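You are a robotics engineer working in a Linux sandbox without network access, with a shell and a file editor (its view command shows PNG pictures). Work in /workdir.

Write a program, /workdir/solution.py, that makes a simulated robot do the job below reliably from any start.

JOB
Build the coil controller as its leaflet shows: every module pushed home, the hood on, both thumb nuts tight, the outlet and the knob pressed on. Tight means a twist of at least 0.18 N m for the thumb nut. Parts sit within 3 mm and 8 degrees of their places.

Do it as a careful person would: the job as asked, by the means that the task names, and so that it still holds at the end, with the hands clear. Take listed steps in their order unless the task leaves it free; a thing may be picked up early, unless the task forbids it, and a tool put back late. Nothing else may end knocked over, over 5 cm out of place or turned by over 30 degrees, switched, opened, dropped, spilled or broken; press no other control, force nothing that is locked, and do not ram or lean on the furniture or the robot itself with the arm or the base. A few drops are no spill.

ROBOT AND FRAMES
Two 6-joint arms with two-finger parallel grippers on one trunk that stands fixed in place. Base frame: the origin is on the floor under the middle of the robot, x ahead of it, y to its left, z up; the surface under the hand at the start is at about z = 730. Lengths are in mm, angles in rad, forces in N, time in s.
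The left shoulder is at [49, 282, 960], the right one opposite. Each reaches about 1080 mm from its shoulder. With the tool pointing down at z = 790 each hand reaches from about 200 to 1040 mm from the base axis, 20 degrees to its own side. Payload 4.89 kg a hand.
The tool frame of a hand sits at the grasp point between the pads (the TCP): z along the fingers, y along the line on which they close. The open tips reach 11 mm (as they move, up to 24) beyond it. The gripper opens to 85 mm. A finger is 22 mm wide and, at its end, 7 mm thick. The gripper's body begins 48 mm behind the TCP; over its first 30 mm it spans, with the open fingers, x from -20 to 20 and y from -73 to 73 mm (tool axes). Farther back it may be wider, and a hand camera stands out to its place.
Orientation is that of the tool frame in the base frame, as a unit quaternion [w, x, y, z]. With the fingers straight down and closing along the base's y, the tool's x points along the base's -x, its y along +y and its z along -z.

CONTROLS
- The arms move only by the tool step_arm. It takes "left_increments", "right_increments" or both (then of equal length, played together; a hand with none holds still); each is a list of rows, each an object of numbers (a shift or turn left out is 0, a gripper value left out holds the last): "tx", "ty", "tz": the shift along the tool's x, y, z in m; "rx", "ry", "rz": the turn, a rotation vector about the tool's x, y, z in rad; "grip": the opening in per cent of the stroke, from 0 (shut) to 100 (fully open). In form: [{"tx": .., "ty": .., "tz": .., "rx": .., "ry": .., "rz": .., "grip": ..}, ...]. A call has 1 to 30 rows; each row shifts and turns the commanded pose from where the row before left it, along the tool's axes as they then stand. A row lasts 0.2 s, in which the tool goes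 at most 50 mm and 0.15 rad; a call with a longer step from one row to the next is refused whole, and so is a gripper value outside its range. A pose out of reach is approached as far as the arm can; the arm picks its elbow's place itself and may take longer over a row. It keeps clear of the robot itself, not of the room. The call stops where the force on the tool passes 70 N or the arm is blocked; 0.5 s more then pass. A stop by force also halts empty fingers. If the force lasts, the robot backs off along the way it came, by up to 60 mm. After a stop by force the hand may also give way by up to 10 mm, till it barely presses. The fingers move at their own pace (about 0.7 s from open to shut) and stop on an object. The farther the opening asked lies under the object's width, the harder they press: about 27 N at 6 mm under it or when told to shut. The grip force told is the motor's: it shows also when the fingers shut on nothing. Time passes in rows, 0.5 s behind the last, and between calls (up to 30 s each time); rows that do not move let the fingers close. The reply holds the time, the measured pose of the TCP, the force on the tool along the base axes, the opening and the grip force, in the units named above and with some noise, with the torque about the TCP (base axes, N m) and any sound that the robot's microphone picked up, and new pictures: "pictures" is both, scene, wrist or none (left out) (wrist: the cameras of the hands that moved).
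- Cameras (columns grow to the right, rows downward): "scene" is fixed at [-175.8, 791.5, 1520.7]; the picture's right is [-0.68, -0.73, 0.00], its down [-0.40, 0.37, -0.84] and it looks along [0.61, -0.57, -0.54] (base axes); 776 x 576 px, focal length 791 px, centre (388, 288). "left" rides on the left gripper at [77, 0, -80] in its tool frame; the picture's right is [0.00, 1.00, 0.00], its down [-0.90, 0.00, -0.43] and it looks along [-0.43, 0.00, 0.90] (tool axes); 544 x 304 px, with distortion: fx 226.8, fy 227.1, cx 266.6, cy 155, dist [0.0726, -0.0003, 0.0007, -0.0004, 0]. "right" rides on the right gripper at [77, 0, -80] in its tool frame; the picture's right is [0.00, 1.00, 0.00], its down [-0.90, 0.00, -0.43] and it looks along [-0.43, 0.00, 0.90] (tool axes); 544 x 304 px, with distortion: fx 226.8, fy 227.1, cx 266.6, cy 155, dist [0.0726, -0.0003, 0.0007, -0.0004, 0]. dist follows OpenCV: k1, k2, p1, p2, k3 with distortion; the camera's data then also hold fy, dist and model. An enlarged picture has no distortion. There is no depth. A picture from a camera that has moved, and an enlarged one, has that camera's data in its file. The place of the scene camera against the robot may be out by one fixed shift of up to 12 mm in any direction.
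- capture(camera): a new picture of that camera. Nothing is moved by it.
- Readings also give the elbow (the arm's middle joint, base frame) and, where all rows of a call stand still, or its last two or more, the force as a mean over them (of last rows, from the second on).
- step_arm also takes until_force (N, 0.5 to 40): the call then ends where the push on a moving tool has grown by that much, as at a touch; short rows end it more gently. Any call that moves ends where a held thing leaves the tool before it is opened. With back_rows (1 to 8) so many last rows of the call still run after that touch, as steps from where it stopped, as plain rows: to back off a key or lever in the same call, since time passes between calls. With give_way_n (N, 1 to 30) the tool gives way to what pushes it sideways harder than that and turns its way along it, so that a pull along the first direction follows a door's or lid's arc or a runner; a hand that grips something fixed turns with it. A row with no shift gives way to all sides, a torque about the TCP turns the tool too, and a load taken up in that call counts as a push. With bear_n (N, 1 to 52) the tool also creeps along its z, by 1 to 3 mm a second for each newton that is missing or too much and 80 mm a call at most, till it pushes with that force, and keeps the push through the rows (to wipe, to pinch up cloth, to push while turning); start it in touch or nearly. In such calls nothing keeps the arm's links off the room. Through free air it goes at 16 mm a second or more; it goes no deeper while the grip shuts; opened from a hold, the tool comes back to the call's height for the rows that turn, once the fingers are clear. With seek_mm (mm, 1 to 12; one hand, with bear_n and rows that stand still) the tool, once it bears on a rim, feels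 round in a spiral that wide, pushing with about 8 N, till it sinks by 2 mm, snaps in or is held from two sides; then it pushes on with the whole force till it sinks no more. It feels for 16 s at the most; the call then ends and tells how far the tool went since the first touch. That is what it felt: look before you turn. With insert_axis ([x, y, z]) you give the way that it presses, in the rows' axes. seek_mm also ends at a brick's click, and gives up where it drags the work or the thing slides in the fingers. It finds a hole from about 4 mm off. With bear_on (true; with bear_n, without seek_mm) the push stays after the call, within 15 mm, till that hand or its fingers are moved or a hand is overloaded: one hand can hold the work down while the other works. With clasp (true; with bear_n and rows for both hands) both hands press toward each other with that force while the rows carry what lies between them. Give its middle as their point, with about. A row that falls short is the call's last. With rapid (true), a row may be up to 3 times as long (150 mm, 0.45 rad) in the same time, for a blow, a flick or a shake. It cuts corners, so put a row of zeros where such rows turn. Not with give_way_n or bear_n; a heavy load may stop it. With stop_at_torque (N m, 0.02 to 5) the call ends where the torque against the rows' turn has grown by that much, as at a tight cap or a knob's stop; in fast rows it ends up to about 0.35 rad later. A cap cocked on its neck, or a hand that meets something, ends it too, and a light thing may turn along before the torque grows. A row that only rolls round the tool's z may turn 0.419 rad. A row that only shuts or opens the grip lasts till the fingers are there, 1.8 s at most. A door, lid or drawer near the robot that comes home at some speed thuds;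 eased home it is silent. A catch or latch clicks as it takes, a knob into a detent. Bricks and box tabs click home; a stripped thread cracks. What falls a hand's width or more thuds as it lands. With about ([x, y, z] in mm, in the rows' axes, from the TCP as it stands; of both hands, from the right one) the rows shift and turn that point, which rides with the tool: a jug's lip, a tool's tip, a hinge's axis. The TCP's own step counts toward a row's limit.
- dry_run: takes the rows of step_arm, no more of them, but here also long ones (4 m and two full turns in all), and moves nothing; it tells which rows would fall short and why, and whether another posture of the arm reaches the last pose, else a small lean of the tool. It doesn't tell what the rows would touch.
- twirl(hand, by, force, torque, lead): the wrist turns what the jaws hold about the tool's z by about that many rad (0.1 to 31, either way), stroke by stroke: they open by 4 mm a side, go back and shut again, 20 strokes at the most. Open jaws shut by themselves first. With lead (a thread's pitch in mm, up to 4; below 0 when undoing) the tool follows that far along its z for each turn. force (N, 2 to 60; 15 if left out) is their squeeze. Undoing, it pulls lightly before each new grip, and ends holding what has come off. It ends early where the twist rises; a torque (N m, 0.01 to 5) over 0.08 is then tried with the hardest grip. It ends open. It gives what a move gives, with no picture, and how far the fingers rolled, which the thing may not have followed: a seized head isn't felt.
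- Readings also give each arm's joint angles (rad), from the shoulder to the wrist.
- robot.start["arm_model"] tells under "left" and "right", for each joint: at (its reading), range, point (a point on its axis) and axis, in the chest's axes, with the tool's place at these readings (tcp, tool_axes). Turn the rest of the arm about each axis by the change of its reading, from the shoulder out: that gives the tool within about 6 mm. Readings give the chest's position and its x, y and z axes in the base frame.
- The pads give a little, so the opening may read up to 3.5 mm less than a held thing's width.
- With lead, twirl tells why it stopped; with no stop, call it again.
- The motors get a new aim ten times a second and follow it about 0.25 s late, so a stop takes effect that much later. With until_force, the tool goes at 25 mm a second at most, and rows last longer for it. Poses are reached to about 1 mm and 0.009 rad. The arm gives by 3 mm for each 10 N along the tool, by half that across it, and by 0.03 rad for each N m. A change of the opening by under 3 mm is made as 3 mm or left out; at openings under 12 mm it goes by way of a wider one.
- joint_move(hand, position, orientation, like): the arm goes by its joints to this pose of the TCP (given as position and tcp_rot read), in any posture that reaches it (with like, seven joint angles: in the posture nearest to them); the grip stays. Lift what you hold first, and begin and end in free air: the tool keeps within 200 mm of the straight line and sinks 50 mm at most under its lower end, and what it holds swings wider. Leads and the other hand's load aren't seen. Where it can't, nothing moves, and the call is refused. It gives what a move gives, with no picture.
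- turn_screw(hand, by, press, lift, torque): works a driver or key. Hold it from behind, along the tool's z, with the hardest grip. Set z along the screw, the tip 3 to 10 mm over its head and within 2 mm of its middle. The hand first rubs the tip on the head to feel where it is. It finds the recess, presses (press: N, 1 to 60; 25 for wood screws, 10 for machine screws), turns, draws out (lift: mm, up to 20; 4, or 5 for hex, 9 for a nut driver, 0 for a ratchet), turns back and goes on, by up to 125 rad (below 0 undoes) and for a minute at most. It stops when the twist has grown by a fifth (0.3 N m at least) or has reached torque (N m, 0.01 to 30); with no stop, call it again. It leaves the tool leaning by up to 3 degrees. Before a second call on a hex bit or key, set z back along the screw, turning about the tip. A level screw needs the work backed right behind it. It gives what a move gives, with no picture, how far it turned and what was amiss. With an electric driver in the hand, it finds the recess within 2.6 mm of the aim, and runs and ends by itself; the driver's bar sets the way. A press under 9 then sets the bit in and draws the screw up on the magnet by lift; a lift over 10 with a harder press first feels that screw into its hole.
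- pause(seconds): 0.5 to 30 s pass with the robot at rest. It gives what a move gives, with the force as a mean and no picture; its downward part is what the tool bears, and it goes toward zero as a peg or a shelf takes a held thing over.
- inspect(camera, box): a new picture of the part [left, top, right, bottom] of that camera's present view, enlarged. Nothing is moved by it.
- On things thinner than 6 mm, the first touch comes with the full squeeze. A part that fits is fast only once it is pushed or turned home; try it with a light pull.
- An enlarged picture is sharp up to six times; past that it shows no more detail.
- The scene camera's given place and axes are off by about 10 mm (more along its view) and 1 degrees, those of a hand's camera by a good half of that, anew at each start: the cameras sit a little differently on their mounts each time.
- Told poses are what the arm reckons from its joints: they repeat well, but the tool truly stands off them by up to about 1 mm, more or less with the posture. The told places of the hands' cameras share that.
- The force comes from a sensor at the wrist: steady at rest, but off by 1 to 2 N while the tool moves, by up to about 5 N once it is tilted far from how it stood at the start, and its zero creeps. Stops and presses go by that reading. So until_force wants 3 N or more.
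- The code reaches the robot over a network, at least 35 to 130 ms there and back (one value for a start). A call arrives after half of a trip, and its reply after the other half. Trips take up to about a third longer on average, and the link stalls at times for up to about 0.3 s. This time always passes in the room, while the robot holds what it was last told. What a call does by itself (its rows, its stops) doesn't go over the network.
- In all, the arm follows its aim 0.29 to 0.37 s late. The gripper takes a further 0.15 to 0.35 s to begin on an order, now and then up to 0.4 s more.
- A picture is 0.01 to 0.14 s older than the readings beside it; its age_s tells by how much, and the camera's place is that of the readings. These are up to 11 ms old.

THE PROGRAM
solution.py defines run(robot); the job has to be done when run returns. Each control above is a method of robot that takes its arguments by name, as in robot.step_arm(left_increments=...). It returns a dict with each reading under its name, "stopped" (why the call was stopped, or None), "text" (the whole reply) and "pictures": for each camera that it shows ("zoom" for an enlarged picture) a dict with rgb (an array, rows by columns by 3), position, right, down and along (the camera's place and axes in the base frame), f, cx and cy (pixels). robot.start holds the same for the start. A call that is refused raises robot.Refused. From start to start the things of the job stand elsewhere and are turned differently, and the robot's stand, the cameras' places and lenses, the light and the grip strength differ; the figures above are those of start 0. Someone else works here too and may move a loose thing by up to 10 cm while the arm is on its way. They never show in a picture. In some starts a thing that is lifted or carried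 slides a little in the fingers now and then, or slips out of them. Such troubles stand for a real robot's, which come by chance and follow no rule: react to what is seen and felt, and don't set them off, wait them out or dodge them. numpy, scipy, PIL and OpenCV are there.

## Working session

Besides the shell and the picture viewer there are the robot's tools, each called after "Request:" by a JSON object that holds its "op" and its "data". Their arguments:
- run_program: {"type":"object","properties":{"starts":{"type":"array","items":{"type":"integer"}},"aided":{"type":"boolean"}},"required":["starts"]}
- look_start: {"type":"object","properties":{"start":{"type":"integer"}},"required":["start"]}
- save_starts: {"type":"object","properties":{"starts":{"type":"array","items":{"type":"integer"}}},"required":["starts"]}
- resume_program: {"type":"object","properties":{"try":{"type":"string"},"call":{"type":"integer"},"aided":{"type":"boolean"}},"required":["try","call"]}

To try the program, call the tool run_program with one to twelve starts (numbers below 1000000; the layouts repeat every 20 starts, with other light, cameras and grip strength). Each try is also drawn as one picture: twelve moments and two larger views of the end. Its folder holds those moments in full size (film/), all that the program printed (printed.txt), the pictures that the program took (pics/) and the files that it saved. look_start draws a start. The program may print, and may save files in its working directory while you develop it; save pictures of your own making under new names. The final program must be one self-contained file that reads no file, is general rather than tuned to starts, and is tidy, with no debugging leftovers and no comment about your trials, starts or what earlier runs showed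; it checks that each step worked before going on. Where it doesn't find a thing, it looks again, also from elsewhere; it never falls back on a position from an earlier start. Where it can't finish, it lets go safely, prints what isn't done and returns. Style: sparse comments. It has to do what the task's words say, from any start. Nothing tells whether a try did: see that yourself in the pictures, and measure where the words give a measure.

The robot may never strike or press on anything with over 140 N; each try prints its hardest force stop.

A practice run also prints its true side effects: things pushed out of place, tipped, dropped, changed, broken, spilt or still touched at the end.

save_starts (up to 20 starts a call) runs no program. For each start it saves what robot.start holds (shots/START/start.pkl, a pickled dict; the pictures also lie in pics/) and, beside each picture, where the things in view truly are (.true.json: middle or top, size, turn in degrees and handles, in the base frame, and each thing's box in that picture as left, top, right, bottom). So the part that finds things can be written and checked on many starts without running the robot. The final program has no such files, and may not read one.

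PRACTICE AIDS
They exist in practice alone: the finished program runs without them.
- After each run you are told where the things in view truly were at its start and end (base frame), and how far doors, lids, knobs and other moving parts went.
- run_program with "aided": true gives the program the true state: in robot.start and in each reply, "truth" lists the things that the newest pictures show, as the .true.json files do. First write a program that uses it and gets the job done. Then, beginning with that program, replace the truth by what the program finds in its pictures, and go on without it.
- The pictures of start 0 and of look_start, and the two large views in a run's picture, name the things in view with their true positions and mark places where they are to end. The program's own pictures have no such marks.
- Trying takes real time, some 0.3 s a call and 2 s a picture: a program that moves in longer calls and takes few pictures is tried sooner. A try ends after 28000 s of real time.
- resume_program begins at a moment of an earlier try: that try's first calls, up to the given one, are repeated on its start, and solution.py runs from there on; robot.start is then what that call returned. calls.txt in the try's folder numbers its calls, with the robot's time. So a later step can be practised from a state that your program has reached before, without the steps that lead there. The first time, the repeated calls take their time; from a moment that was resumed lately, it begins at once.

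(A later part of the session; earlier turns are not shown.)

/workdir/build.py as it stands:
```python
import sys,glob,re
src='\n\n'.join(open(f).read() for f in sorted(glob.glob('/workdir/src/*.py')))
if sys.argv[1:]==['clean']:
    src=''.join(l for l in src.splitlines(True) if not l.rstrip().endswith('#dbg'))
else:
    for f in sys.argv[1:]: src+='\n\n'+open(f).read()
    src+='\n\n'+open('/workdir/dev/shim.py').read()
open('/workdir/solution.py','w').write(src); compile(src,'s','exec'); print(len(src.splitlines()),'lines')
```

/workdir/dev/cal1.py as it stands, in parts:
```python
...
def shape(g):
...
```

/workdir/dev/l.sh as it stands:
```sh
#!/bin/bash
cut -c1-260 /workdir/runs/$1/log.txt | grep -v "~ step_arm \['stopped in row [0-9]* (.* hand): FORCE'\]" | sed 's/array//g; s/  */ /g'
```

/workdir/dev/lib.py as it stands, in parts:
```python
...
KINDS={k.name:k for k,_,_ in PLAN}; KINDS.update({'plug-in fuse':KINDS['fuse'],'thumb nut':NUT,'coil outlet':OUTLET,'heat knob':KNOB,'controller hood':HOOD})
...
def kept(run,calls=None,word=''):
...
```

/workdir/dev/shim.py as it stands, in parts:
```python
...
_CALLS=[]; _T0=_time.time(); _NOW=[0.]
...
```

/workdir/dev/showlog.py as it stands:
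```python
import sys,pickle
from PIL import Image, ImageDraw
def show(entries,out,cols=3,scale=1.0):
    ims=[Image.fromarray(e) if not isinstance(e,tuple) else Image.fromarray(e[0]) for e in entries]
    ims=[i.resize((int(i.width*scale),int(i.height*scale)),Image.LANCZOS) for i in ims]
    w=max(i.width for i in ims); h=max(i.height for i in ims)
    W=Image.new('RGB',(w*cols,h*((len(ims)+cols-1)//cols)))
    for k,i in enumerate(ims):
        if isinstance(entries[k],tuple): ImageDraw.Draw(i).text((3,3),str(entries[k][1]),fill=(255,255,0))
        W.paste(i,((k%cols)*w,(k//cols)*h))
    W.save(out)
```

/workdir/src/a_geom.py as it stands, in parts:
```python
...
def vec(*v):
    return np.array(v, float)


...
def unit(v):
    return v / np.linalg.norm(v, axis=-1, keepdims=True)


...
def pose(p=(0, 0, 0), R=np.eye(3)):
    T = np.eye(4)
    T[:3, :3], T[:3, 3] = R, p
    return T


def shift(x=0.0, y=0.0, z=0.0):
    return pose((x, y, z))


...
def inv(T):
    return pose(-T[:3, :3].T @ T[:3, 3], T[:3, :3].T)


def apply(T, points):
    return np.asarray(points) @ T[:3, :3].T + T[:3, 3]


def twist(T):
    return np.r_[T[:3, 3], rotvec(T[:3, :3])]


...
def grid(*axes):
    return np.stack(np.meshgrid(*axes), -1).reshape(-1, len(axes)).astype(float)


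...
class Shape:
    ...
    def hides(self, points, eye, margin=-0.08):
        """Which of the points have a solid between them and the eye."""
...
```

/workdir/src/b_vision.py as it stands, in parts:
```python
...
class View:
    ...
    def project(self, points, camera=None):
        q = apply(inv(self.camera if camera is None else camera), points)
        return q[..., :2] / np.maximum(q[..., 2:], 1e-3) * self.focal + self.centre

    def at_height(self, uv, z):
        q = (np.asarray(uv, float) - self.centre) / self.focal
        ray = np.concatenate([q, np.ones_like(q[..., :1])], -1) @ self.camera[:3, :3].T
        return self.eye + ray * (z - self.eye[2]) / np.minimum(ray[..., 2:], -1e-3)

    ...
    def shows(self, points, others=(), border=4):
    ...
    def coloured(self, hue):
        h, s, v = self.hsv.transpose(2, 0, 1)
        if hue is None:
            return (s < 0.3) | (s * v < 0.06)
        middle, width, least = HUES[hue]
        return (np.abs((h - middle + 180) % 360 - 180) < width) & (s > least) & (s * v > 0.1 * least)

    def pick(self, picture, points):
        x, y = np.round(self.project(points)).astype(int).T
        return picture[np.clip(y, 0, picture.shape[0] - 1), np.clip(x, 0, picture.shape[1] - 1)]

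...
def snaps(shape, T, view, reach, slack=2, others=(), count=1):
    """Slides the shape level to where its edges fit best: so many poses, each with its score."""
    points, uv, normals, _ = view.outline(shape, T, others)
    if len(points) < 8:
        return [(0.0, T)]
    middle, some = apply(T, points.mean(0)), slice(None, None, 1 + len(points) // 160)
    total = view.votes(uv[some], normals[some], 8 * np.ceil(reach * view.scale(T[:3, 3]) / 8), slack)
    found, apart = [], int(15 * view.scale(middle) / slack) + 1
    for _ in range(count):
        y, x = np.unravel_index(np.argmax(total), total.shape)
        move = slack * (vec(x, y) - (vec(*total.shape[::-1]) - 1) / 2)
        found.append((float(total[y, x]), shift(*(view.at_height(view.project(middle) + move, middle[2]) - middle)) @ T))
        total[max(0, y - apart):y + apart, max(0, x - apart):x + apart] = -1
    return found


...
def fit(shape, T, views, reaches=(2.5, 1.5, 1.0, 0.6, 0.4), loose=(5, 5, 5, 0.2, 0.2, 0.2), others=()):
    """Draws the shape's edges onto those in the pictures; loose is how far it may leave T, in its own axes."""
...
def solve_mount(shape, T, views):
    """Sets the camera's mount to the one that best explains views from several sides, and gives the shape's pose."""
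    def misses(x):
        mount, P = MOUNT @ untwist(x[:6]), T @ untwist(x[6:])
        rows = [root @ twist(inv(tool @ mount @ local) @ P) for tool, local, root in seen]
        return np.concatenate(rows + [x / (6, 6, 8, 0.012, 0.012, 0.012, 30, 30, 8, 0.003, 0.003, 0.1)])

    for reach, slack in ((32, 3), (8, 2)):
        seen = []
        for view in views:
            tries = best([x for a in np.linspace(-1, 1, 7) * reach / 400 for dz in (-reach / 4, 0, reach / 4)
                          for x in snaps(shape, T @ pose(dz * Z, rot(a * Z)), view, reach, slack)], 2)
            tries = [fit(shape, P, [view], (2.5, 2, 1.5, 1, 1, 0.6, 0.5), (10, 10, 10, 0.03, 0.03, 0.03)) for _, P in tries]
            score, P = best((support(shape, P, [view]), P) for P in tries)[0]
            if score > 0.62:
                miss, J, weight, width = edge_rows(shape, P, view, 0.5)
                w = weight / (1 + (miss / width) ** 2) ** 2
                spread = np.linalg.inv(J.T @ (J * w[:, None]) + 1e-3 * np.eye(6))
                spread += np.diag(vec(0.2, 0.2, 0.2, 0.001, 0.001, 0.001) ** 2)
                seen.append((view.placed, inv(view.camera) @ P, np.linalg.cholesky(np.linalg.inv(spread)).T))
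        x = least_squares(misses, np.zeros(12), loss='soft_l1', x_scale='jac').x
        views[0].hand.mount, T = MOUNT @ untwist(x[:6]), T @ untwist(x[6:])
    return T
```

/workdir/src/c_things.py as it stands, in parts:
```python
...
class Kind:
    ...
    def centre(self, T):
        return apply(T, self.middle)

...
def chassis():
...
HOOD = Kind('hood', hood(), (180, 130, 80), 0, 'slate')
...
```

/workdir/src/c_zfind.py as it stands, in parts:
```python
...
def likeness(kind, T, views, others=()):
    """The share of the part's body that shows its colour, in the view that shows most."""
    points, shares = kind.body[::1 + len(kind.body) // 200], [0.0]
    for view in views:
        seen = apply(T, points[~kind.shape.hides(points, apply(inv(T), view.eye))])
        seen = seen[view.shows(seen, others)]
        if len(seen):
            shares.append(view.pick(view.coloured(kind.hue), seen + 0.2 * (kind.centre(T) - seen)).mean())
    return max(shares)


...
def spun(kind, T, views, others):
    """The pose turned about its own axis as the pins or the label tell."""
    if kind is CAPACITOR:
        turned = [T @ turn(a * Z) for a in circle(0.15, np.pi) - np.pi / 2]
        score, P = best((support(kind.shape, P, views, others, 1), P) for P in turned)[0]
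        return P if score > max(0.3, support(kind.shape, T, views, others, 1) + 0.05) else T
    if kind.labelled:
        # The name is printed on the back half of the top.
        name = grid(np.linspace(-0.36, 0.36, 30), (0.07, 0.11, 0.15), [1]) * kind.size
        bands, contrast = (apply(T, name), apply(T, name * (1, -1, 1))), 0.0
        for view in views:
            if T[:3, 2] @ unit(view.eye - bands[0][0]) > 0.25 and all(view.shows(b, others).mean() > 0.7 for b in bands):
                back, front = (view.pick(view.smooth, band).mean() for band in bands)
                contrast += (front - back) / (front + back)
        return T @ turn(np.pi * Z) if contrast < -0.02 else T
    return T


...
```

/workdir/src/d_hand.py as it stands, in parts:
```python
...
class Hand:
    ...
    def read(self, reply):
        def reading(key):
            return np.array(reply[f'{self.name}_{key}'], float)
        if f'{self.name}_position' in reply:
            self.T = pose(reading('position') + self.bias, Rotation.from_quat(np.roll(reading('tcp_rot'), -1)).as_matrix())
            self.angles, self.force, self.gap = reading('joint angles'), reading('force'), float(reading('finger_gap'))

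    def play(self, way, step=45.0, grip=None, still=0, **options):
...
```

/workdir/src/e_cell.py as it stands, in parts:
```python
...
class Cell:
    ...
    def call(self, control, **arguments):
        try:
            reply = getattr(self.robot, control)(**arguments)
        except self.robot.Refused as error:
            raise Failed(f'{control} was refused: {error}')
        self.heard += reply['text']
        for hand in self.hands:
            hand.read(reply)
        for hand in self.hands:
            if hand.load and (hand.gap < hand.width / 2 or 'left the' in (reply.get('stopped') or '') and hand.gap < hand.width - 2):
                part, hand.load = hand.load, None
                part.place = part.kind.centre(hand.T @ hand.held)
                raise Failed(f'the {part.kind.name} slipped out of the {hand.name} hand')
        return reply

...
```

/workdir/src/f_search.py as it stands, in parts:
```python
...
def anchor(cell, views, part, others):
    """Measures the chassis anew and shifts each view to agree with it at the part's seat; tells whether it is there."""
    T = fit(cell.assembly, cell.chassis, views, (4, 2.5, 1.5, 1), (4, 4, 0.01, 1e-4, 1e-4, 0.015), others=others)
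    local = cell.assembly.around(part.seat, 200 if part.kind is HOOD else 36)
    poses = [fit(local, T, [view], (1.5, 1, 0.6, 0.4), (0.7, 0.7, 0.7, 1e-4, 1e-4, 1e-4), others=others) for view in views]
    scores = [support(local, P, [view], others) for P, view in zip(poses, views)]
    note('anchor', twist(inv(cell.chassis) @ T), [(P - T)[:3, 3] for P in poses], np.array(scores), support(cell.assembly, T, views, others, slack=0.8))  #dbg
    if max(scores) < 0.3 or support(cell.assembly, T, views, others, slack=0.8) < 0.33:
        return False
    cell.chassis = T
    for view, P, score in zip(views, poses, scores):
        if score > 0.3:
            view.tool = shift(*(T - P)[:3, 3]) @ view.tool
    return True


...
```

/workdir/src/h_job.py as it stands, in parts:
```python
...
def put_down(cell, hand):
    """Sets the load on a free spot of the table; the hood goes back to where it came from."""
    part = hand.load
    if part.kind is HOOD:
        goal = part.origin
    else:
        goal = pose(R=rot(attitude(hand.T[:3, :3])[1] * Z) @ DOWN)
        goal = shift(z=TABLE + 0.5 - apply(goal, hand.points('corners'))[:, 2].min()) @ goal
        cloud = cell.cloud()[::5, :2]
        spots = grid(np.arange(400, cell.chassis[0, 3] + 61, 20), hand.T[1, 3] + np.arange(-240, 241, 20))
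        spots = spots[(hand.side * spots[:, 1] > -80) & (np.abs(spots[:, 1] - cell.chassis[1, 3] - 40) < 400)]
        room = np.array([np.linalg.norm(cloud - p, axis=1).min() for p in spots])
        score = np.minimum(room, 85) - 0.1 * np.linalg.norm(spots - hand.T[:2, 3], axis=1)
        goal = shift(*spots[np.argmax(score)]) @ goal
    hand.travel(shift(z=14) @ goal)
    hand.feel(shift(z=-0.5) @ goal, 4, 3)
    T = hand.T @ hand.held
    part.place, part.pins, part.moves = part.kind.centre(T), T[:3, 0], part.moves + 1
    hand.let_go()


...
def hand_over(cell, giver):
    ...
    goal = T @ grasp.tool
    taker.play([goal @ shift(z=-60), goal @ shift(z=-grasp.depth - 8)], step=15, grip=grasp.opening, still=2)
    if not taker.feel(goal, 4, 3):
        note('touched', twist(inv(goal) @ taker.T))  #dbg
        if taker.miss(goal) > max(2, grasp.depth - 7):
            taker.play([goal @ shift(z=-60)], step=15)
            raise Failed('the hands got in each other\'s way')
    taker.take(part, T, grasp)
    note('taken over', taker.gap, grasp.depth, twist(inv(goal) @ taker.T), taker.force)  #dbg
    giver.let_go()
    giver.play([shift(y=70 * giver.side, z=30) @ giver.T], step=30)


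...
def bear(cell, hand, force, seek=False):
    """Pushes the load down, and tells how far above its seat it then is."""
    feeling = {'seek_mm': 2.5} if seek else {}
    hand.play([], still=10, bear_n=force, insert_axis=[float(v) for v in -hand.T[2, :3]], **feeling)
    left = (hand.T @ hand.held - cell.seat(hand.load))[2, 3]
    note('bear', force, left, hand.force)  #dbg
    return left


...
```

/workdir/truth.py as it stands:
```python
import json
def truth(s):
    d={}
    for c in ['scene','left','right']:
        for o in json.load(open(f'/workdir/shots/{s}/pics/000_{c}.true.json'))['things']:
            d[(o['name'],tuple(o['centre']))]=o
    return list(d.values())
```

View /tmp/a.png

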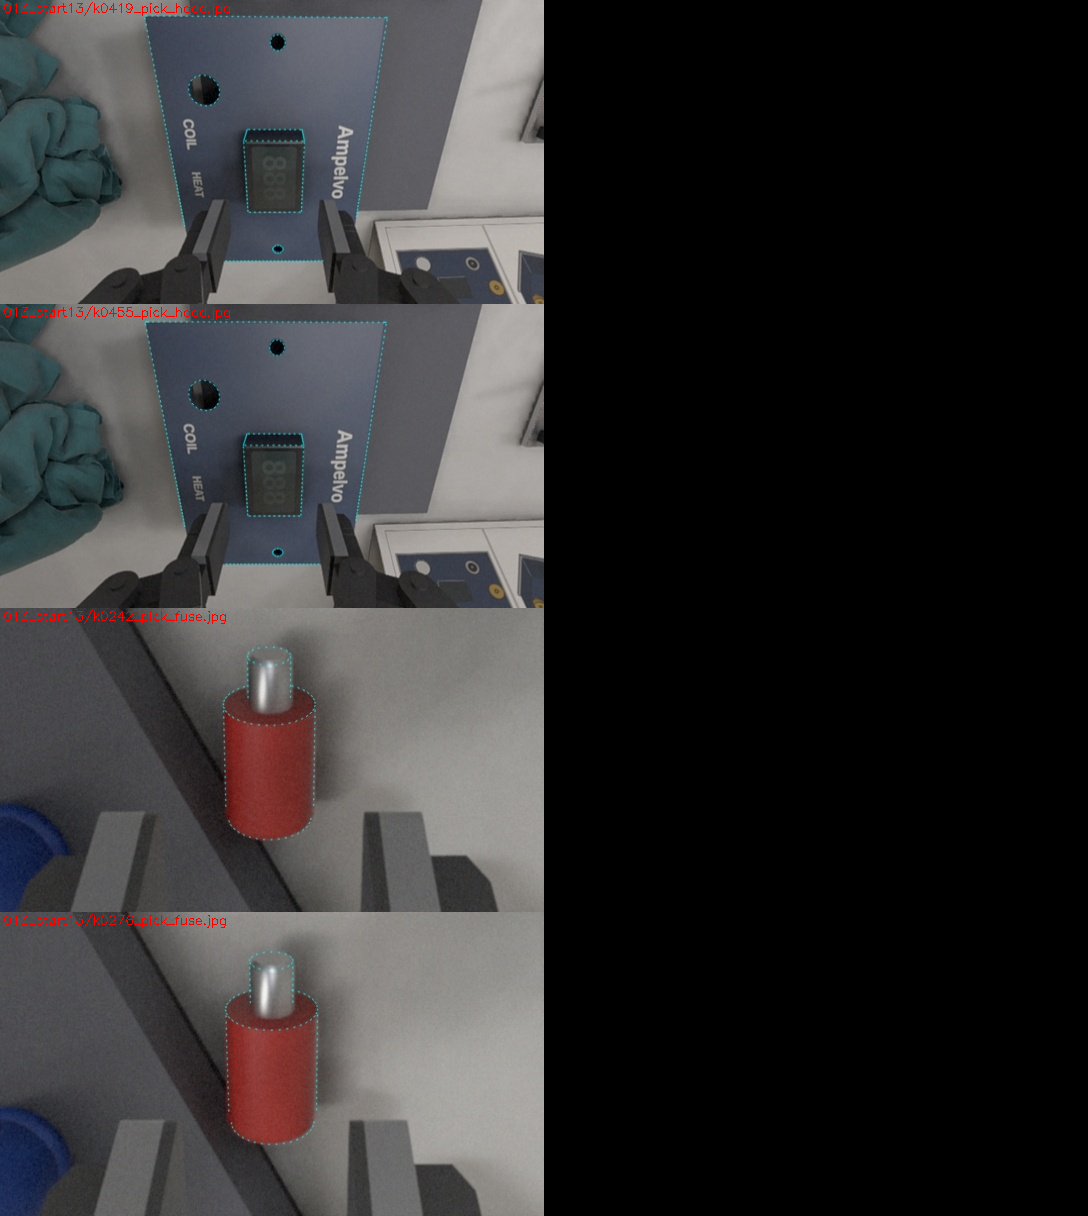

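```bash
cd /workdir && cat dev/shim.py; cat dev/lib.py | head -60; ls -la runs/013_start13/*.pkl
```

```text
import pickle as _pk, time as _time, traceback as _tb
np.set_printoptions(suppress=True,precision=2,linewidth=200)
_F=open('log.txt','w') if not globals().get('OFFLINE') else None
_CALLS=[]; _T0=_time.time(); _NOW=[0.]
def note(*a):
    a=[twist(x).round(3) if isinstance(x,np.ndarray) and x.shape==(4,4) else round(float(x),2) if isinstance(x,(float,np.floating)) else x for x in a]
    print(f'[{len(_CALLS)} t{_NOW[0]:.0f}]',*a,file=_F,flush=True)
def _dump(x):
    with open('keep.pkl','ab') as f: _pk.dump(x,f)
def keep(tag,views,shape,T,others):
    ims=[]
    for view in views:
        im=(255*(view.rgb/255.)**.7).astype(np.uint8)
        _,u,n,_=view.outline(shape,T,others)
        f=lambda x,y:(int(x*16),int(y*16))
        for (x,y),(a,b) in zip(u,n): cv2.line(im,f(x-b*.6,y+a*.6),f(x+b*.6,y-a*.6),(0,255,255),1,cv2.LINE_AA,4)
        ims.append(cv2.resize(im,(544,304)))
    cv2.imwrite(f'k{len(_CALLS):04d}_{tag.replace(" ","_")}.jpg',np.hstack(ims)[...,::-1])
    _dump((len(_CALLS),tag,T,[(v.hand.name,cv2.imencode('.png',v.rgb)[1],v.focal,v.centre,v.placed,v.hand.mount,v.hand.balance,v.hand.gap,v.hand.T) for v in views]))
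class _Rec:
    def __init__(s,r): s._r=r; s.start=r.start; s.Refused=r.Refused
    def __getattr__(s,n):
        def f(**k):
            try: o=getattr(s._r,n)(**k)
            except s.Refused as e:
                _CALLS.append((n,k,str(e))); note('REFUSED',n,e); raise
            _CALLS.append((n,k,{a:b for a,b in o.items() if a!='pictures'})); _NOW[0]=o.get('time_s',_NOW[0])
            x=[l for l in o['text'].split('\n') if not l.startswith(('left_','right_','chest','time_s','left joints','right joints')) and n!='inspect']
            if x or o.get('stopped'): note('   ~',n,[l.replace('; the commanded pose now lies on the row\'s line, as far along as the tool got','').replace('the force on the tool changed by as much as was asked','FORCE') for l in x])
            return o
        return f
_run=run
def run(robot):
    try: _run(_Rec(robot))
    except Exception:
        note(_tb.format_exc()); print(_tb.format_exc()[-600:])
    finally:
        note('rss',__import__('resource').getrusage(0).ru_maxrss//1024,'real',_time.time()-_T0,'cpu',_time.process_time())
        if _F: _pk.dump((dict(robot.start),_CALLS,globals().get('KEEP')),open('log.pkl','wb'))
import sys,glob,pickle,time,types
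sys.path.insert(0,'/workdir/dev')
exec(compile(''.join(open(f).read()+'\n\n' for f in sorted(glob.glob('/workdir/src/*.py'))),'src','exec'))
from showlog import show
np.set_printoptions(suppress=True,precision=3,linewidth=170)
def H(n=''): return types.SimpleNamespace(mount=MOUNT.copy(),balance=np.ones(3,np.float32),name=n,bias=np.zeros(3))
def mkview(e,hand):
    p=e['pic']; R=frame(p['along'],p['down'])@MOUNT[:3,:3].T
    return View(p['rgb'],p['f'],vec(p['cx'],p['cy']),pose(e['p'],R),hand,e['gap'])
def overlay(view,*items,z=2,others=()):
    im=cv2.resize(view.rgb,None,fx=z,fy=z,interpolation=cv2.INTER_CUBIC)
    for shape,T in items:
        _,u,n,_=view.outline(shape,T,others)
        for (x,y),(a,b) in zip(u,n):
            f=lambda x,y:(int(((x+.5)*z-.5)*16),int(((y+.5)*z-.5)*16))
            cv2.line(im,f(x-b*.7,y+a*.7),f(x+b*.7,y-a*.7),(0,255,255),1,cv2.LINE_AA,4)
    return im
def up(x,y,z,yaw): return pose((x,y,z),rot(np.radians(yaw)*Z))
def load(r): return pickle.load(open(glob.glob(f'/workdir/runs/{r}*/log.pkl')[0],'rb'))
def plane(view,T,xr,yr,s=3,grid=10,gamma=0.6):
    x,y=np.meshgrid(np.arange(*xr,1/s),np.arange(yr[1],yr[0],-1/s))
    u=view.project(apply(T,np.dstack([x,y,0*x]))).astype(np.float32)
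    im=cv2.remap((255*(view.rgb/255.)**gamma).astype(np.uint8),u[...,0],u[...,1],cv2.INTER_CUBIC); o=im.copy()
    for v in range(-400,400,grid):
        a=int((v-xr[0])*s); b=int((yr[1]-v)*s)
        cv2.line(o,(a,0),(a,2000),(0,255,255),1); cv2.line(o,(0,b),(2000,b),(0,255,255),1)
    im=cv2.addWeighted(im,.8,o,.2,0)
    for v in range(-400,400,2*grid):
        cv2.putText(im,str(v),(int((v-xr[0])*s)-8,im.shape[0]-3),0,.35,(255,0,0)); cv2.putText(im,str(v),(0,int((yr[1]-v)*s)+3),0,.35,(255,0,0))
    return im

SETS={int(f.split('start')[1].split('/')[0]):f for f in glob.glob('/workdir/runs/00[89]_*/log.pkl')}
def dataset(s,cal=True):
    K=pickle.load(open(SETS[s],'rb'))[2]; hands={n:H(n) for n in('left','right')}; out={}; C=None; bias={'left':0,'right':0}
    if cal:
        D=pickle.load(open('/tmp/cal.pkl','rb'))[s]; C=D['left'][1].copy(); C[2,3]=730
        for n in hands: hands[n].mount,T,hands[n].balance=D[n]; hands[n].bias=C[:3,3]-T[:3,3]
    for tag,n,rgb,f,c,tool,gap in K:
        out.setdefault((tag,n) if isinstance(tag,str) else tag,[]).append(View(rgb,f,c,tool,hands[n],gap))
    return out,C
sys.path.insert(0,'/workdir')
from truth import truth
KINDS={k.name:k for k,_,_ in PLAN}; KINDS.update({'plug-in fuse':KINDS['fuse'],'thumb nut':NUT,'coil outlet':OUTLET,'heat knob':KNOB,'controller hood':HOOD})
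def boxcentre(kind,T): return apply(T,(0,0,(kind.height-kind.below)/2))
def ground(p,fixed):
    P=np.concatenate([apply(T,s.surface) for s,T in fixed]); P=P[np.linalg.norm((P-p)[:,:2],axis=1)<4]
    return vec(p[0],p[1],max([TABLE,*P[:,2]]))
note=lambda *a:None
keep=lambda *a:None
def _stream(f):
    f=open(f,'rb')
    while True:
        try: yield pickle.load(f)
        except EOFError: return
def kept(run,calls=None,word=''):
    out=[]
    for n,tag,T,vs in _stream(f'/workdir/runs/{run}/keep.pkl'):
        if calls and n not in calls or word not in tag: continue
        V=[]
        for name,png,f,c,placed,mount,bal,gap,hT in vs:
-rw-r--r-- 1 agent agent 28997449 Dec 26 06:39 runs/013_start13/keep.pkl
-rw-r--r-- 1 agent agent  3448258 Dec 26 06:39 runs/013_start13/log.pkl
```

```bash
cd /workdir && sed -n 60,80p dev/lib.py; cat > /tmp/h.py <<'E'
exec(open('/workdir/dev/lib.py').read())
for n,tag,T,V in kept('013_start13',[419,431,443,455]):
    v=V[0]; kind=HOOD
    pts=kind.body[::1+len(kind.body)//200]
    seen=apply(T,pts[~kind.shape.hides(pts,apply(inv(T),v.eye))])
    s2=seen[v.shows(seen)]
    print(n,tag,len(kind.body),len(pts),len(seen),len(s2),v.hand.balance,likeness(kind,T,V))
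    print(np.median(v.pick(v.hsv,s2),0))
E
python3 /tmp/h.py; dev/l.sh 013_start13 | sed -n 146,163p | cut -c1-200
```

```text
        for name,png,f,c,placed,mount,bal,gap,hT in vs:
            h=H(name); h.mount,h.balance=mount,bal; h.T,h.gap=hT,gap
            V.append(View(cv2.imdecode(png,1),f,c,placed,h,gap))
        if len(V)==2 and V[0].hand.name!=V[1].hand.name:
            for a,b in((0,1),(1,0)): V[a].blockers=[(gripper(round(V[b].hand.gap)),V[b].hand.T)]
        out.append((n,tag,T,V))
    return out
419 pick hood 5824 195 3 2 [0.967 1.001 1.035] 0.0
[225.12    0.289   0.077]
431 pick hood 5824 195 3 2 [0.968 1.001 1.034] 0.0
[232.114   0.267   0.066]
443 pick hood 5824 195 3 2 [0.967 1.001 1.035] 0.0
[229.273   0.273   0.073]
455 pick hood 5824 195 36 35 [0.967 1.001 1.034] 0.9428571428571428
[222.651   0.245   0.254]
[416 t862] grasp hood right fit 0.31 [ 0. 4. 86.8 0. 3.14 -0. ] 44.0
[419 t869] pick hood 0.4 0.74 0.0
[419 t869] TROUBLE the hood is no longer where it was
[425 t877] tray 0.68 0.65 [ 675.98 -189.74 729.98 -0. 0. 1.56]
[429 t882] examine hood [ 709.25 -240.16 737.89 0. 0.01 -0.03] [0.65 0.73] 1.0 1.0
[429 t882] grasp hood right fit 0.31 [ 0. 4. 86.8 0. 3.14 -0. ] 44.0
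[431 t885] pick hood 0.38 0.74 0.0
[431 t885] TROUBLE the hood is no longer where it was
[437 t894] tray 0.68 0.64 [ 675.9 -189.93 729.98 -0. 0. 1.56]
[441 t899] examine hood [ 709.43 -240.2 737.87 0. 0. -0.03] [0.72 0.75] 1.0 1.0
[441 t899] grasp hood right fit 0.31 [ 0. 4. 86.8 0. 3.14 -0. ] 44.0
[443 t903] pick hood 0.25 0.74 0.0
[443 t903] TROUBLE the hood is no longer where it was
[449 t911] tray 0.69 0.64 [ 675.86 -189.8 729.98 -0. 0. 1.56]
[453 t917] examine hood [ 709.19 -240.13 738.09 0. 0. -0.03] [0.71 0.71] 1.0 1.0
[453 t917] grasp hood right fit 0.31 [ 0. 4. 86.8 0. 3.14 -0. ] 44.0
[455 t920] pick hood 0.5 0.74 0.94
[457 t925] took 36.0 [-0.35 0.22 -0.53 -0. -0. 0. ]
```

```bash
cd /workdir && cp -r src /tmp/src_013 && python3 - <<'E'
p='/workdir/src/c_zfind.py'
s=open(p).read()
old=s[s.index('    points, shares = kind.body[::1'):s.index('        if len(seen):\n            shares')]
new='''    shares = [0.0]
    for view in views:
        seen = apply(T, kind.body[~kind.shape.hides(kind.body, apply(inv(T), view.eye))])
        seen = seen[view.shows(seen, others)]
'''
s=s.replace(old,new)
open(p,'w').write(s)
E
cat > /tmp/h.py <<'E'
exec(open('/workdir/dev/lib.py').read())
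import collections
def old(kind, T, views, others=()):
    points, shares = kind.body[::1 + len(kind.body) // 200], [0.0]
    for view in views:
        seen = apply(T, points[~kind.shape.hides(points, apply(inv(T), view.eye))])
        seen = seen[view.shows(seen, others)]
        if len(seen):
            shares.append(view.pick(view.coloured(kind.hue), seen + 0.2 * (kind.centre(T) - seen)).mean())
    return max(shares)
R=collections.defaultdict(list)
for d in sorted(glob.glob('/workdir/runs/013_*')):
    r=d.split('/')[-1]
    for w in ('examine','pick'):
        for n,tag,T,V in kept(r,None,w):
            kind=KINDS[tag.split(' ',1)[1]]
            R[tag].append((likeness(kind,T,V),old(kind,T,V),r[4:]+':'+str(n)))
for t in sorted(R):
    L=sorted(R[t]); print(t,KINDS[t.split(' ',1)[1]].share,len(L),' '.join(f'{a:.2f}/{b:.2f}({c})' for a,b,c in L[:4]))
E
python3 /tmp/h.py
```

```text
examine capacitor 0.28 12 0.65/0.65(start6:80) 0.66/0.65(start13:78) 0.66/0.65(start19:77) 0.67/0.66(start15:366)
examine control card 0.12 17 0.31/0.33(start15:73) 0.31/0.33(start7:75) 0.31/0.31(start7:371) 0.31/0.31(start8:353)
examine fuse 0.45 24 0.00/0.00(start16:347) 1.00/1.00(start10:243) 1.00/1.00(start10:67) 1.00/1.00(start11:239)
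examine heat sink 0.45 23 0.88/0.89(start16:179) 0.99/1.00(start16:230) 1.00/1.00(start10:100) 1.00/1.00(start10:104)
examine hood 0.45 14 0.74/0.67(start12:59) 0.74/1.00(start13:453) 0.75/1.00(start13:58) 0.76/0.50(start6:60)
examine knob 0.45 10 1.00/1.00(start10:108) 1.00/1.00(start11:104) 1.00/1.00(start12:108) 1.00/1.00(start13:104)
examine outlet 0.45 11 0.89/0.88(start8:109) 1.00/1.00(start10:113) 1.00/1.00(start11:109) 1.00/1.00(start12:113)
examine power module 0.45 11 1.00/1.00(start10:96) 1.00/1.00(start11:96) 1.00/1.00(start12:99) 1.00/1.00(start13:96)
examine probe module 0.45 11 1.00/1.00(start10:83) 1.00/1.00(start11:84) 1.00/1.00(start12:299) 1.00/1.00(start12:84)
examine relay 0.45 15 0.99/0.99(start15:63) 1.00/1.00(start10:62) 1.00/1.00(start11:63) 1.00/1.00(start12:63)
examine thumb nut 0.45 23 0.83/0.81(start10:91) 0.83/0.84(start12:467) 0.84/0.81(start19:92) 0.84/0.81(start12:94)
pick capacitor 0.28 12 0.65/0.65(start13:390) 0.65/0.66(start19:375) 0.66/0.66(start6:391) 0.67/0.66(start15:356)
pick control card 0.12 15 0.14/0.17(start7:361) 0.19/0.19(start8:356) 0.20/0.22(start7:374) 0.27/0.25(start13:360)
pick fuse 0.45 23 0.97/0.97(start11:222) 0.97/0.97(start13:242) 0.97/0.97(start15:228) 0.97/0.97(start6:292)
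pick heat sink 0.45 15 1.00/1.00(start10:150) 1.00/1.00(start11:161) 1.00/1.00(start12:150) 1.00/1.00(start13:180)
pick hood 0.45 13 0.66/0.33(start11:407) 0.67/0.33(start10:404) 0.72/0.33(start7:505) 0.73/0.00(start13:431)
pick knob 0.45 10 1.00/1.00(start10:550) 1.00/1.00(start11:539) 1.00/1.00(start12:574) 1.00/1.00(start13:585)
pick outlet 0.45 10 0.88/0.88(start15:494) 0.88/0.88(start16:686) 0.88/0.88(start19:507) 0.88/0.88(start7:607)
pick power module 0.45 11 1.00/1.00(start10:194) 1.00/1.00(start11:192) 1.00/1.00(start12:192) 1.00/1.00(start13:211)
pick probe module 0.45 11 0.89/0.89(start6:334) 0.95/0.95(start11:285) 0.95/0.95(start8:313) 1.00/1.00(start10:289)
pick relay 0.45 15 0.89/0.87(start10:118) 0.92/0.90(start12:118) 0.92/0.92(start15:113) 0.92/0.93(start16:128)
pick thumb nut 0.45 23 0.81/0.80(start11:474) 0.82/0.80(start7:571) 0.84/0.83(start10:432) 0.84/0.83(start15:427)
```

```bash
cd /workdir && cat > dev/lint.py <<'E'
import ast,collections,re,glob
src='\n\n'.join(open(f).read() for f in sorted(glob.glob('/workdir/src/*.py')))
src=''.join(l for l in src.splitlines(True) if not l.rstrip().endswith('#dbg'))
t=ast.parse(src)
loads=collections.Counter(); attrs=collections.Counter()
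for n in ast.walk(t):
    if isinstance(n,ast.Name) and isinstance(n.ctx,ast.Load): loads[n.id]+=1
    if isinstance(n,ast.Attribute) and isinstance(n.ctx,ast.Load): attrs[n.attr]+=1
for n in ast.walk(t):
    if isinstance(n,(ast.FunctionDef,ast.ClassDef)) and not loads[n.name] and not attrs[n.name] and not n.name.startswith('__'): print('unused def',n.name)
    if isinstance(n,ast.Attribute) and isinstance(n.ctx,ast.Store) and not attrs[n.attr]: print('unused attr',n.attr)
    if isinstance(n,ast.FunctionDef):
        st={x.id for x in ast.walk(n) if isinstance(x,ast.Name) and isinstance(x.ctx,ast.Store)}|{a.arg for a in n.args.args}
        ld={x.id for x in ast.walk(n) if isinstance(x,ast.Name) and isinstance(x.ctx,ast.Load)}
        for v in st-ld-{'_','self'}: print('unused local',n.name,v)
for n in t.body:
    if isinstance(n,ast.Assign):
        for x in ast.walk(n):
            if isinstance(x,ast.Name) and isinstance(x.ctx,ast.Store) and not loads[x.id]: print('unused const',x.id)
import builtins
defined={x.id for x in ast.walk(t) if isinstance(x,ast.Name) and isinstance(x.ctx,ast.Store)}|{x.name for x in ast.walk(t) if isinstance(x,(ast.FunctionDef,ast.ClassDef))}|{x.arg for x in ast.walk(t) if isinstance(x,ast.arg)}|{(x.asname or x.name) for x in ast.walk(t) if isinstance(x,ast.alias)}|{x.name for x in ast.walk(t) if isinstance(x,ast.ExceptHandler)}|set(dir(builtins))
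print('undefined',set(loads)-defined)
for i,l in enumerate(src.splitlines()):
    if len(l)>120: print('long',len(l),l.strip()[:70])
E
python3 dev/lint.py; for s in 6 7 8 10 15 16; do echo == $s; dev/l.sh 013_start$s | grep "TROUBLE\|grasp .* \(pass\|move\)" | cut -c1-110; done
```

```text
unused def run
unused attr force
undefined set()
long 121 found.append((float(total[y, x]), shift(*(view.at_height(view.project(
long 124 tries = [fit(shape, P, [view], (2.5, 2, 1.5, 1, 1, 0.6, 0.5), (10, 10,
long 121 if T[:3, 2] @ unit(view.eye - bands[0][0]) > 0.25 and all(view.shows(b
long 123 self.T = pose(reading('position') + self.bias, Rotation.from_quat(np.r
long 133 if hand.load and (hand.gap < hand.width / 2 or 'left the' in (reply.ge
long 123 poses = [fit(local, T, [view], (1.5, 1, 0.6, 0.4), (0.7, 0.7, 0.7, 1e-
== 6
[113 t273] grasp relay left move 9.27 [ 0. 15.61 27. 1.21 -1.21 1.21] 35.0
[132 t315] grasp relay left pass 4.95 [ 0. 15.61 5. 1.21 -1.21 1.21] 35.0
[154 t365] TROUBLE the relay slipped out of the right hand
[165 t381] grasp relay right pass 5.97 [ 0. -18.11 15. -1.21 1.21 1.21] 35.0
[268 t568] grasp fuse left move 12.41 [ 7.3 19.48 6.5 1.57 0.03 0.03] 36.0
[288 t614] grasp fuse left pass 7.3 [ 3.52 19.89 -1. 1.34 1.12 -1.34] 24.0
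== 7
[118 t284] grasp relay left move 9.42 [ 0. 14.4 10.5 0. 2.22 -2.22] 48.0
[137 t321] grasp relay left pass 4.47 [ 0. 15.61 5. 1.21 1.21 -1.21] 35.0
[240 t508] grasp fuse left move 12.68 [ 2.86 20.36 25.02 0.89 1.58 -1.53] 24.0
[260 t556] grasp fuse left pass 7.29 [-0. 20.2 -1. 1.21 1.21 -1.21] 24.0
[302 t655] grasp probe module left pass 5.47 [ 0. 19.93 1. 1.21 1.21 -1.21] 29.0
[361 t777] TROUBLE the control card is no longer where it was
[379 t811] TROUBLE the control card slipped out of the left hand
[397 t856] grasp control card right move 13.89 [ 0. 18.76 -2. 1.21 1.21 -1.21] 51.0
[417 t910] grasp control card right pass 6.5 [ 0. 18.76 16.5 1.21 1.21 -1.21] 55.0
[456 t982] grasp capacitor left pass 8.13 [-15.93 0.05 5. 0. 1.57 -0. ] 29.0
== 8
[142 t305] grasp heat sink left move 8.4 [ 0. 12.9 29. 1.21 1.21 -1.21] 43.0
[152 t330] TROUBLE the heat sink slipped out of the left hand
[158 t340] grasp heat sink left pass 3.0 [ 0. 12.9 16. 1.21 1.21 -1.21] 43.0
[206 t423] TROUBLE the power module slipped out of the left hand
[246 t486] grasp fuse left move 10.64 [-9.04 15.51 6.5 1.55 0.28 0.28] 40.0
[267 t539] grasp fuse left pass 7.3 [-4.3 19.74 -1. 1.05 1.3 -1.05] 24.0
[347 t699] TROUBLE the control card slipped out of the left hand
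[382 t755] grasp capacitor left pass 5.43 [-16.43 8.34 5. 1.96 -0.47 1.96] 29.0
[458 t905] grasp thumb nut right move 10.26 [-0. -5. 29.61 2.22 -2.22 -0. ] 35.0
== 10
[146 t321] grasp heat sink left pass 3.01 [ 0. 12.9 16. 1.21 1.21 -1.21] 43.0
[222 t443] grasp fuse left move 11.49 [ 1.83 18.74 25.69 1.46 0.87 -1.16] 24.0
[243 t490] grasp fuse left pass 7.01 [ 0.35 18.7 -1. 1.22 1.2 -1.22] 24.0
[285 t590] grasp probe module left pass 6.32 [ 0. 19.93 1. 1.21 1.21 -1.21] 29.0
[358 t721] grasp capacitor left pass 4.95 [-18.43 0.27 5. 0.01 1.57 -0.01] 29.0
[437 t878] TROUBLE the thumb nut slipped out of the right hand
== 15
[203 t414] grasp fuse left move 12.29 [ 3.75 18.48 22.39 1. 1.55 -1.62] 24.0
[224 t462] grasp fuse left pass 7.3 [ 2.21 20.08 -1. 1.29 1.16 -1.29] 24.0
[266 t561] grasp probe module left pass 5.34 [ 0. 19.93 1. 1.21 1.21 -1.21] 29.0
[313 t654] TROUBLE the control card is no longer where it was
[356 t725] TROUBLE the capacitor is no longer where it was
== 16
[186 t420] grasp heat sink left pass 3.0 [ 0. 12.9 16. 1.21 1.21 -1.21] 43.0
[194 t438] TROUBLE the heat sink slipped out of the left hand
[201 t451] grasp heat sink left pass 3.01 [ 0. 12.9 16. 1.21 1.21 -1.21] 43.0
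[223 t496] TROUBLE the heat sink slipped out of the right hand
[236 t529] grasp heat sink left pass 4.24 [ 0. 7.29 5.36 0.47 0.47 -1.52] 39.0
[239 t538] TROUBLE the heat sink is no longer where it was
[245 t549] grasp heat sink left pass 3.86 [ 0. 8.42 3.71 0.47 0.47 -1.52] 43.0
[340 t718] TROUBLE the fuse slipped out of the left hand
[354 t745] grasp fuse right move 12.33 [-4.18 19.76 19. 1.05 1.3 -1.05] 24.0
[374 t817] grasp fuse right pass 7.31 [-0.11 20.2 -1. 1.21 1.21 -1.21] 24.0
[395 t892] TROUBLE the fuse slipped out of the left hand
[402 t905] grasp fuse right move 22.81 [ 2.74 20.34 -9.23 0.98 1.05 -1.76] 24.0
[422 t978] grasp fuse right pass 7.33 [-4.37 19.72 -1. 1.05 1.3 -1.05] 24.0
[463 t1084] grasp probe module left pass 6.21 [ 0. 19.93 1. 1.21 1.21 -1.21] 29.0
[535 t1216] grasp capacitor left pass 4.81 [-15.93 -0. 5. -0. 1.57 0. ] 29.0
```

```bash
cd /workdir && cat > /tmp/ed.py <<'E'
def sub(f,*pairs):
    p='/workdir/src/'+f; s=open(p).read()
    for a,b in zip(pairs[::2],pairs[1::2]):
        assert s.count(a)==1,(f,a,s.count(a))
        s=s.replace(a,b)
    open(p,'w').write(s)
E
cat > /tmp/e1.py <<'E'
exec(open('/tmp/ed.py').read())
sub('b_vision.py',
"""        move = slack * (vec(x, y) - (vec(*total.shape[::-1]) - 1) / 2)
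        found.append((float(total[y, x]), shift(*(view.at_height(view.project(middle) + move, middle[2]) - middle)) @ T))
""","""        uv = view.project(middle) + slack * (vec(x, y) - (vec(*total.shape[::-1]) - 1) / 2)
        found.append((float(total[y, x]), shift(*(view.at_height(uv, middle[2]) - middle)) @ T))
""",
"""            tries = [fit(shape, P, [view], (2.5, 2, 1.5, 1, 1, 0.6, 0.5), (10, 10, 10, 0.03, 0.03, 0.03)) for _, P in tries]
""","""            tries = [fit(shape, P, [view], (2.5, 2, 1.5, 1, 1, 0.6, 0.5), (10, 10, 10, 0.03, 0.03, 0.03))
                     for _, P in tries]
""")
sub('c_zfind.py',
"""            if T[:3, 2] @ unit(view.eye - bands[0][0]) > 0.25 and all(view.shows(b, others).mean() > 0.7 for b in bands):
""","""            facing = T[:3, 2] @ unit(view.eye - bands[0][0]) > 0.25
            if facing and all(view.shows(band, others).mean() > 0.7 for band in bands):
""")
sub('d_hand.py',
"""            self.T = pose(reading('position') + self.bias, Rotation.from_quat(np.roll(reading('tcp_rot'), -1)).as_matrix())
            self.angles, self.force, self.gap = reading('joint angles'), reading('force'), float(reading('finger_gap'))
""","""            R = Rotation.from_quat(np.roll(reading('tcp_rot'), -1)).as_matrix()
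            self.T = pose(reading('position') + self.bias, R)
            self.angles, self.gap = reading('joint angles'), float(reading('finger_gap'))
""")
sub('e_cell.py',
"""        for hand in self.hands:
            if hand.load and (hand.gap < hand.width / 2 or 'left the' in (reply.get('stopped') or '') and hand.gap < hand.width - 2):
""","""        slipped = 'left the' in (reply.get('stopped') or '')
        for hand in self.hands:
            if hand.load and hand.gap < (hand.width - 2 if slipped else hand.width / 2):
""")
sub('f_search.py',
"""    poses = [fit(local, T, [view], (1.5, 1, 0.6, 0.4), (0.7, 0.7, 0.7, 1e-4, 1e-4, 1e-4), others=others) for view in views]
""","""    poses = [fit(local, T, [view], (1.5, 1, 0.6, 0.4), (0.7, 0.7, 0.7, 1e-4, 1e-4, 1e-4), others) for view in views]
""")
sub('h_job.py',
"""twist(inv(goal) @ taker.T), taker.force)  #dbg""","""twist(inv(goal) @ taker.T), _CALLS[-1][2][taker.name + '_force'])  #dbg""",
"""left, hand.force)  #dbg""","""left, np.array(_CALLS[-1][2][hand.name + '_force']))  #dbg""",
"""        spots = grid(np.arange(400, cell.chassis[0, 3] + 61, 20), hand.T[1, 3] + np.arange(-240, 241, 20))
        spots = spots[(hand.side * spots[:, 1] > -80) & (np.abs(spots[:, 1] - cell.chassis[1, 3] - 40) < 400)]
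""","""        spots = grid(np.arange(400, cell.chassis[0, 3] + 61, 20), cell.chassis[1, 3] + np.arange(-360, 441, 20))
        spots = spots[hand.side * spots[:, 1] > -80]
""")
E
python3 /tmp/e1.py && python3 dev/lint.py && python3 build.py && tail -2 dev/mon.txt; nproc; free -m
```

```text
unused def run
undefined set()
1851 lines
06:52:51 370 3613 0.21
06:53:51 354 3629 0.22
2
               total        used        free      shared  buff/cache   available
Mem:            3984         378        3157          13         686        3606
Swap:              0           0           0
```

```bash
cd /workdir && cat > /tmp/e1.py <<'E'
exec(open('/tmp/ed.py').read())
sub('h_job.py',
"""        goal = shift(*spots[np.argmax(score)]) @ goal
""","""        goals = [shift(*spots[k]) @ goal for k in np.argsort(-score)]
        goal = next(filter(hand.arm.reaches, goals), goals[0])
""")
E
python3 /tmp/e1.py && python3 dev/lint.py && python3 build.py
```

```text
unused def run
undefined set()
1852 lines
```

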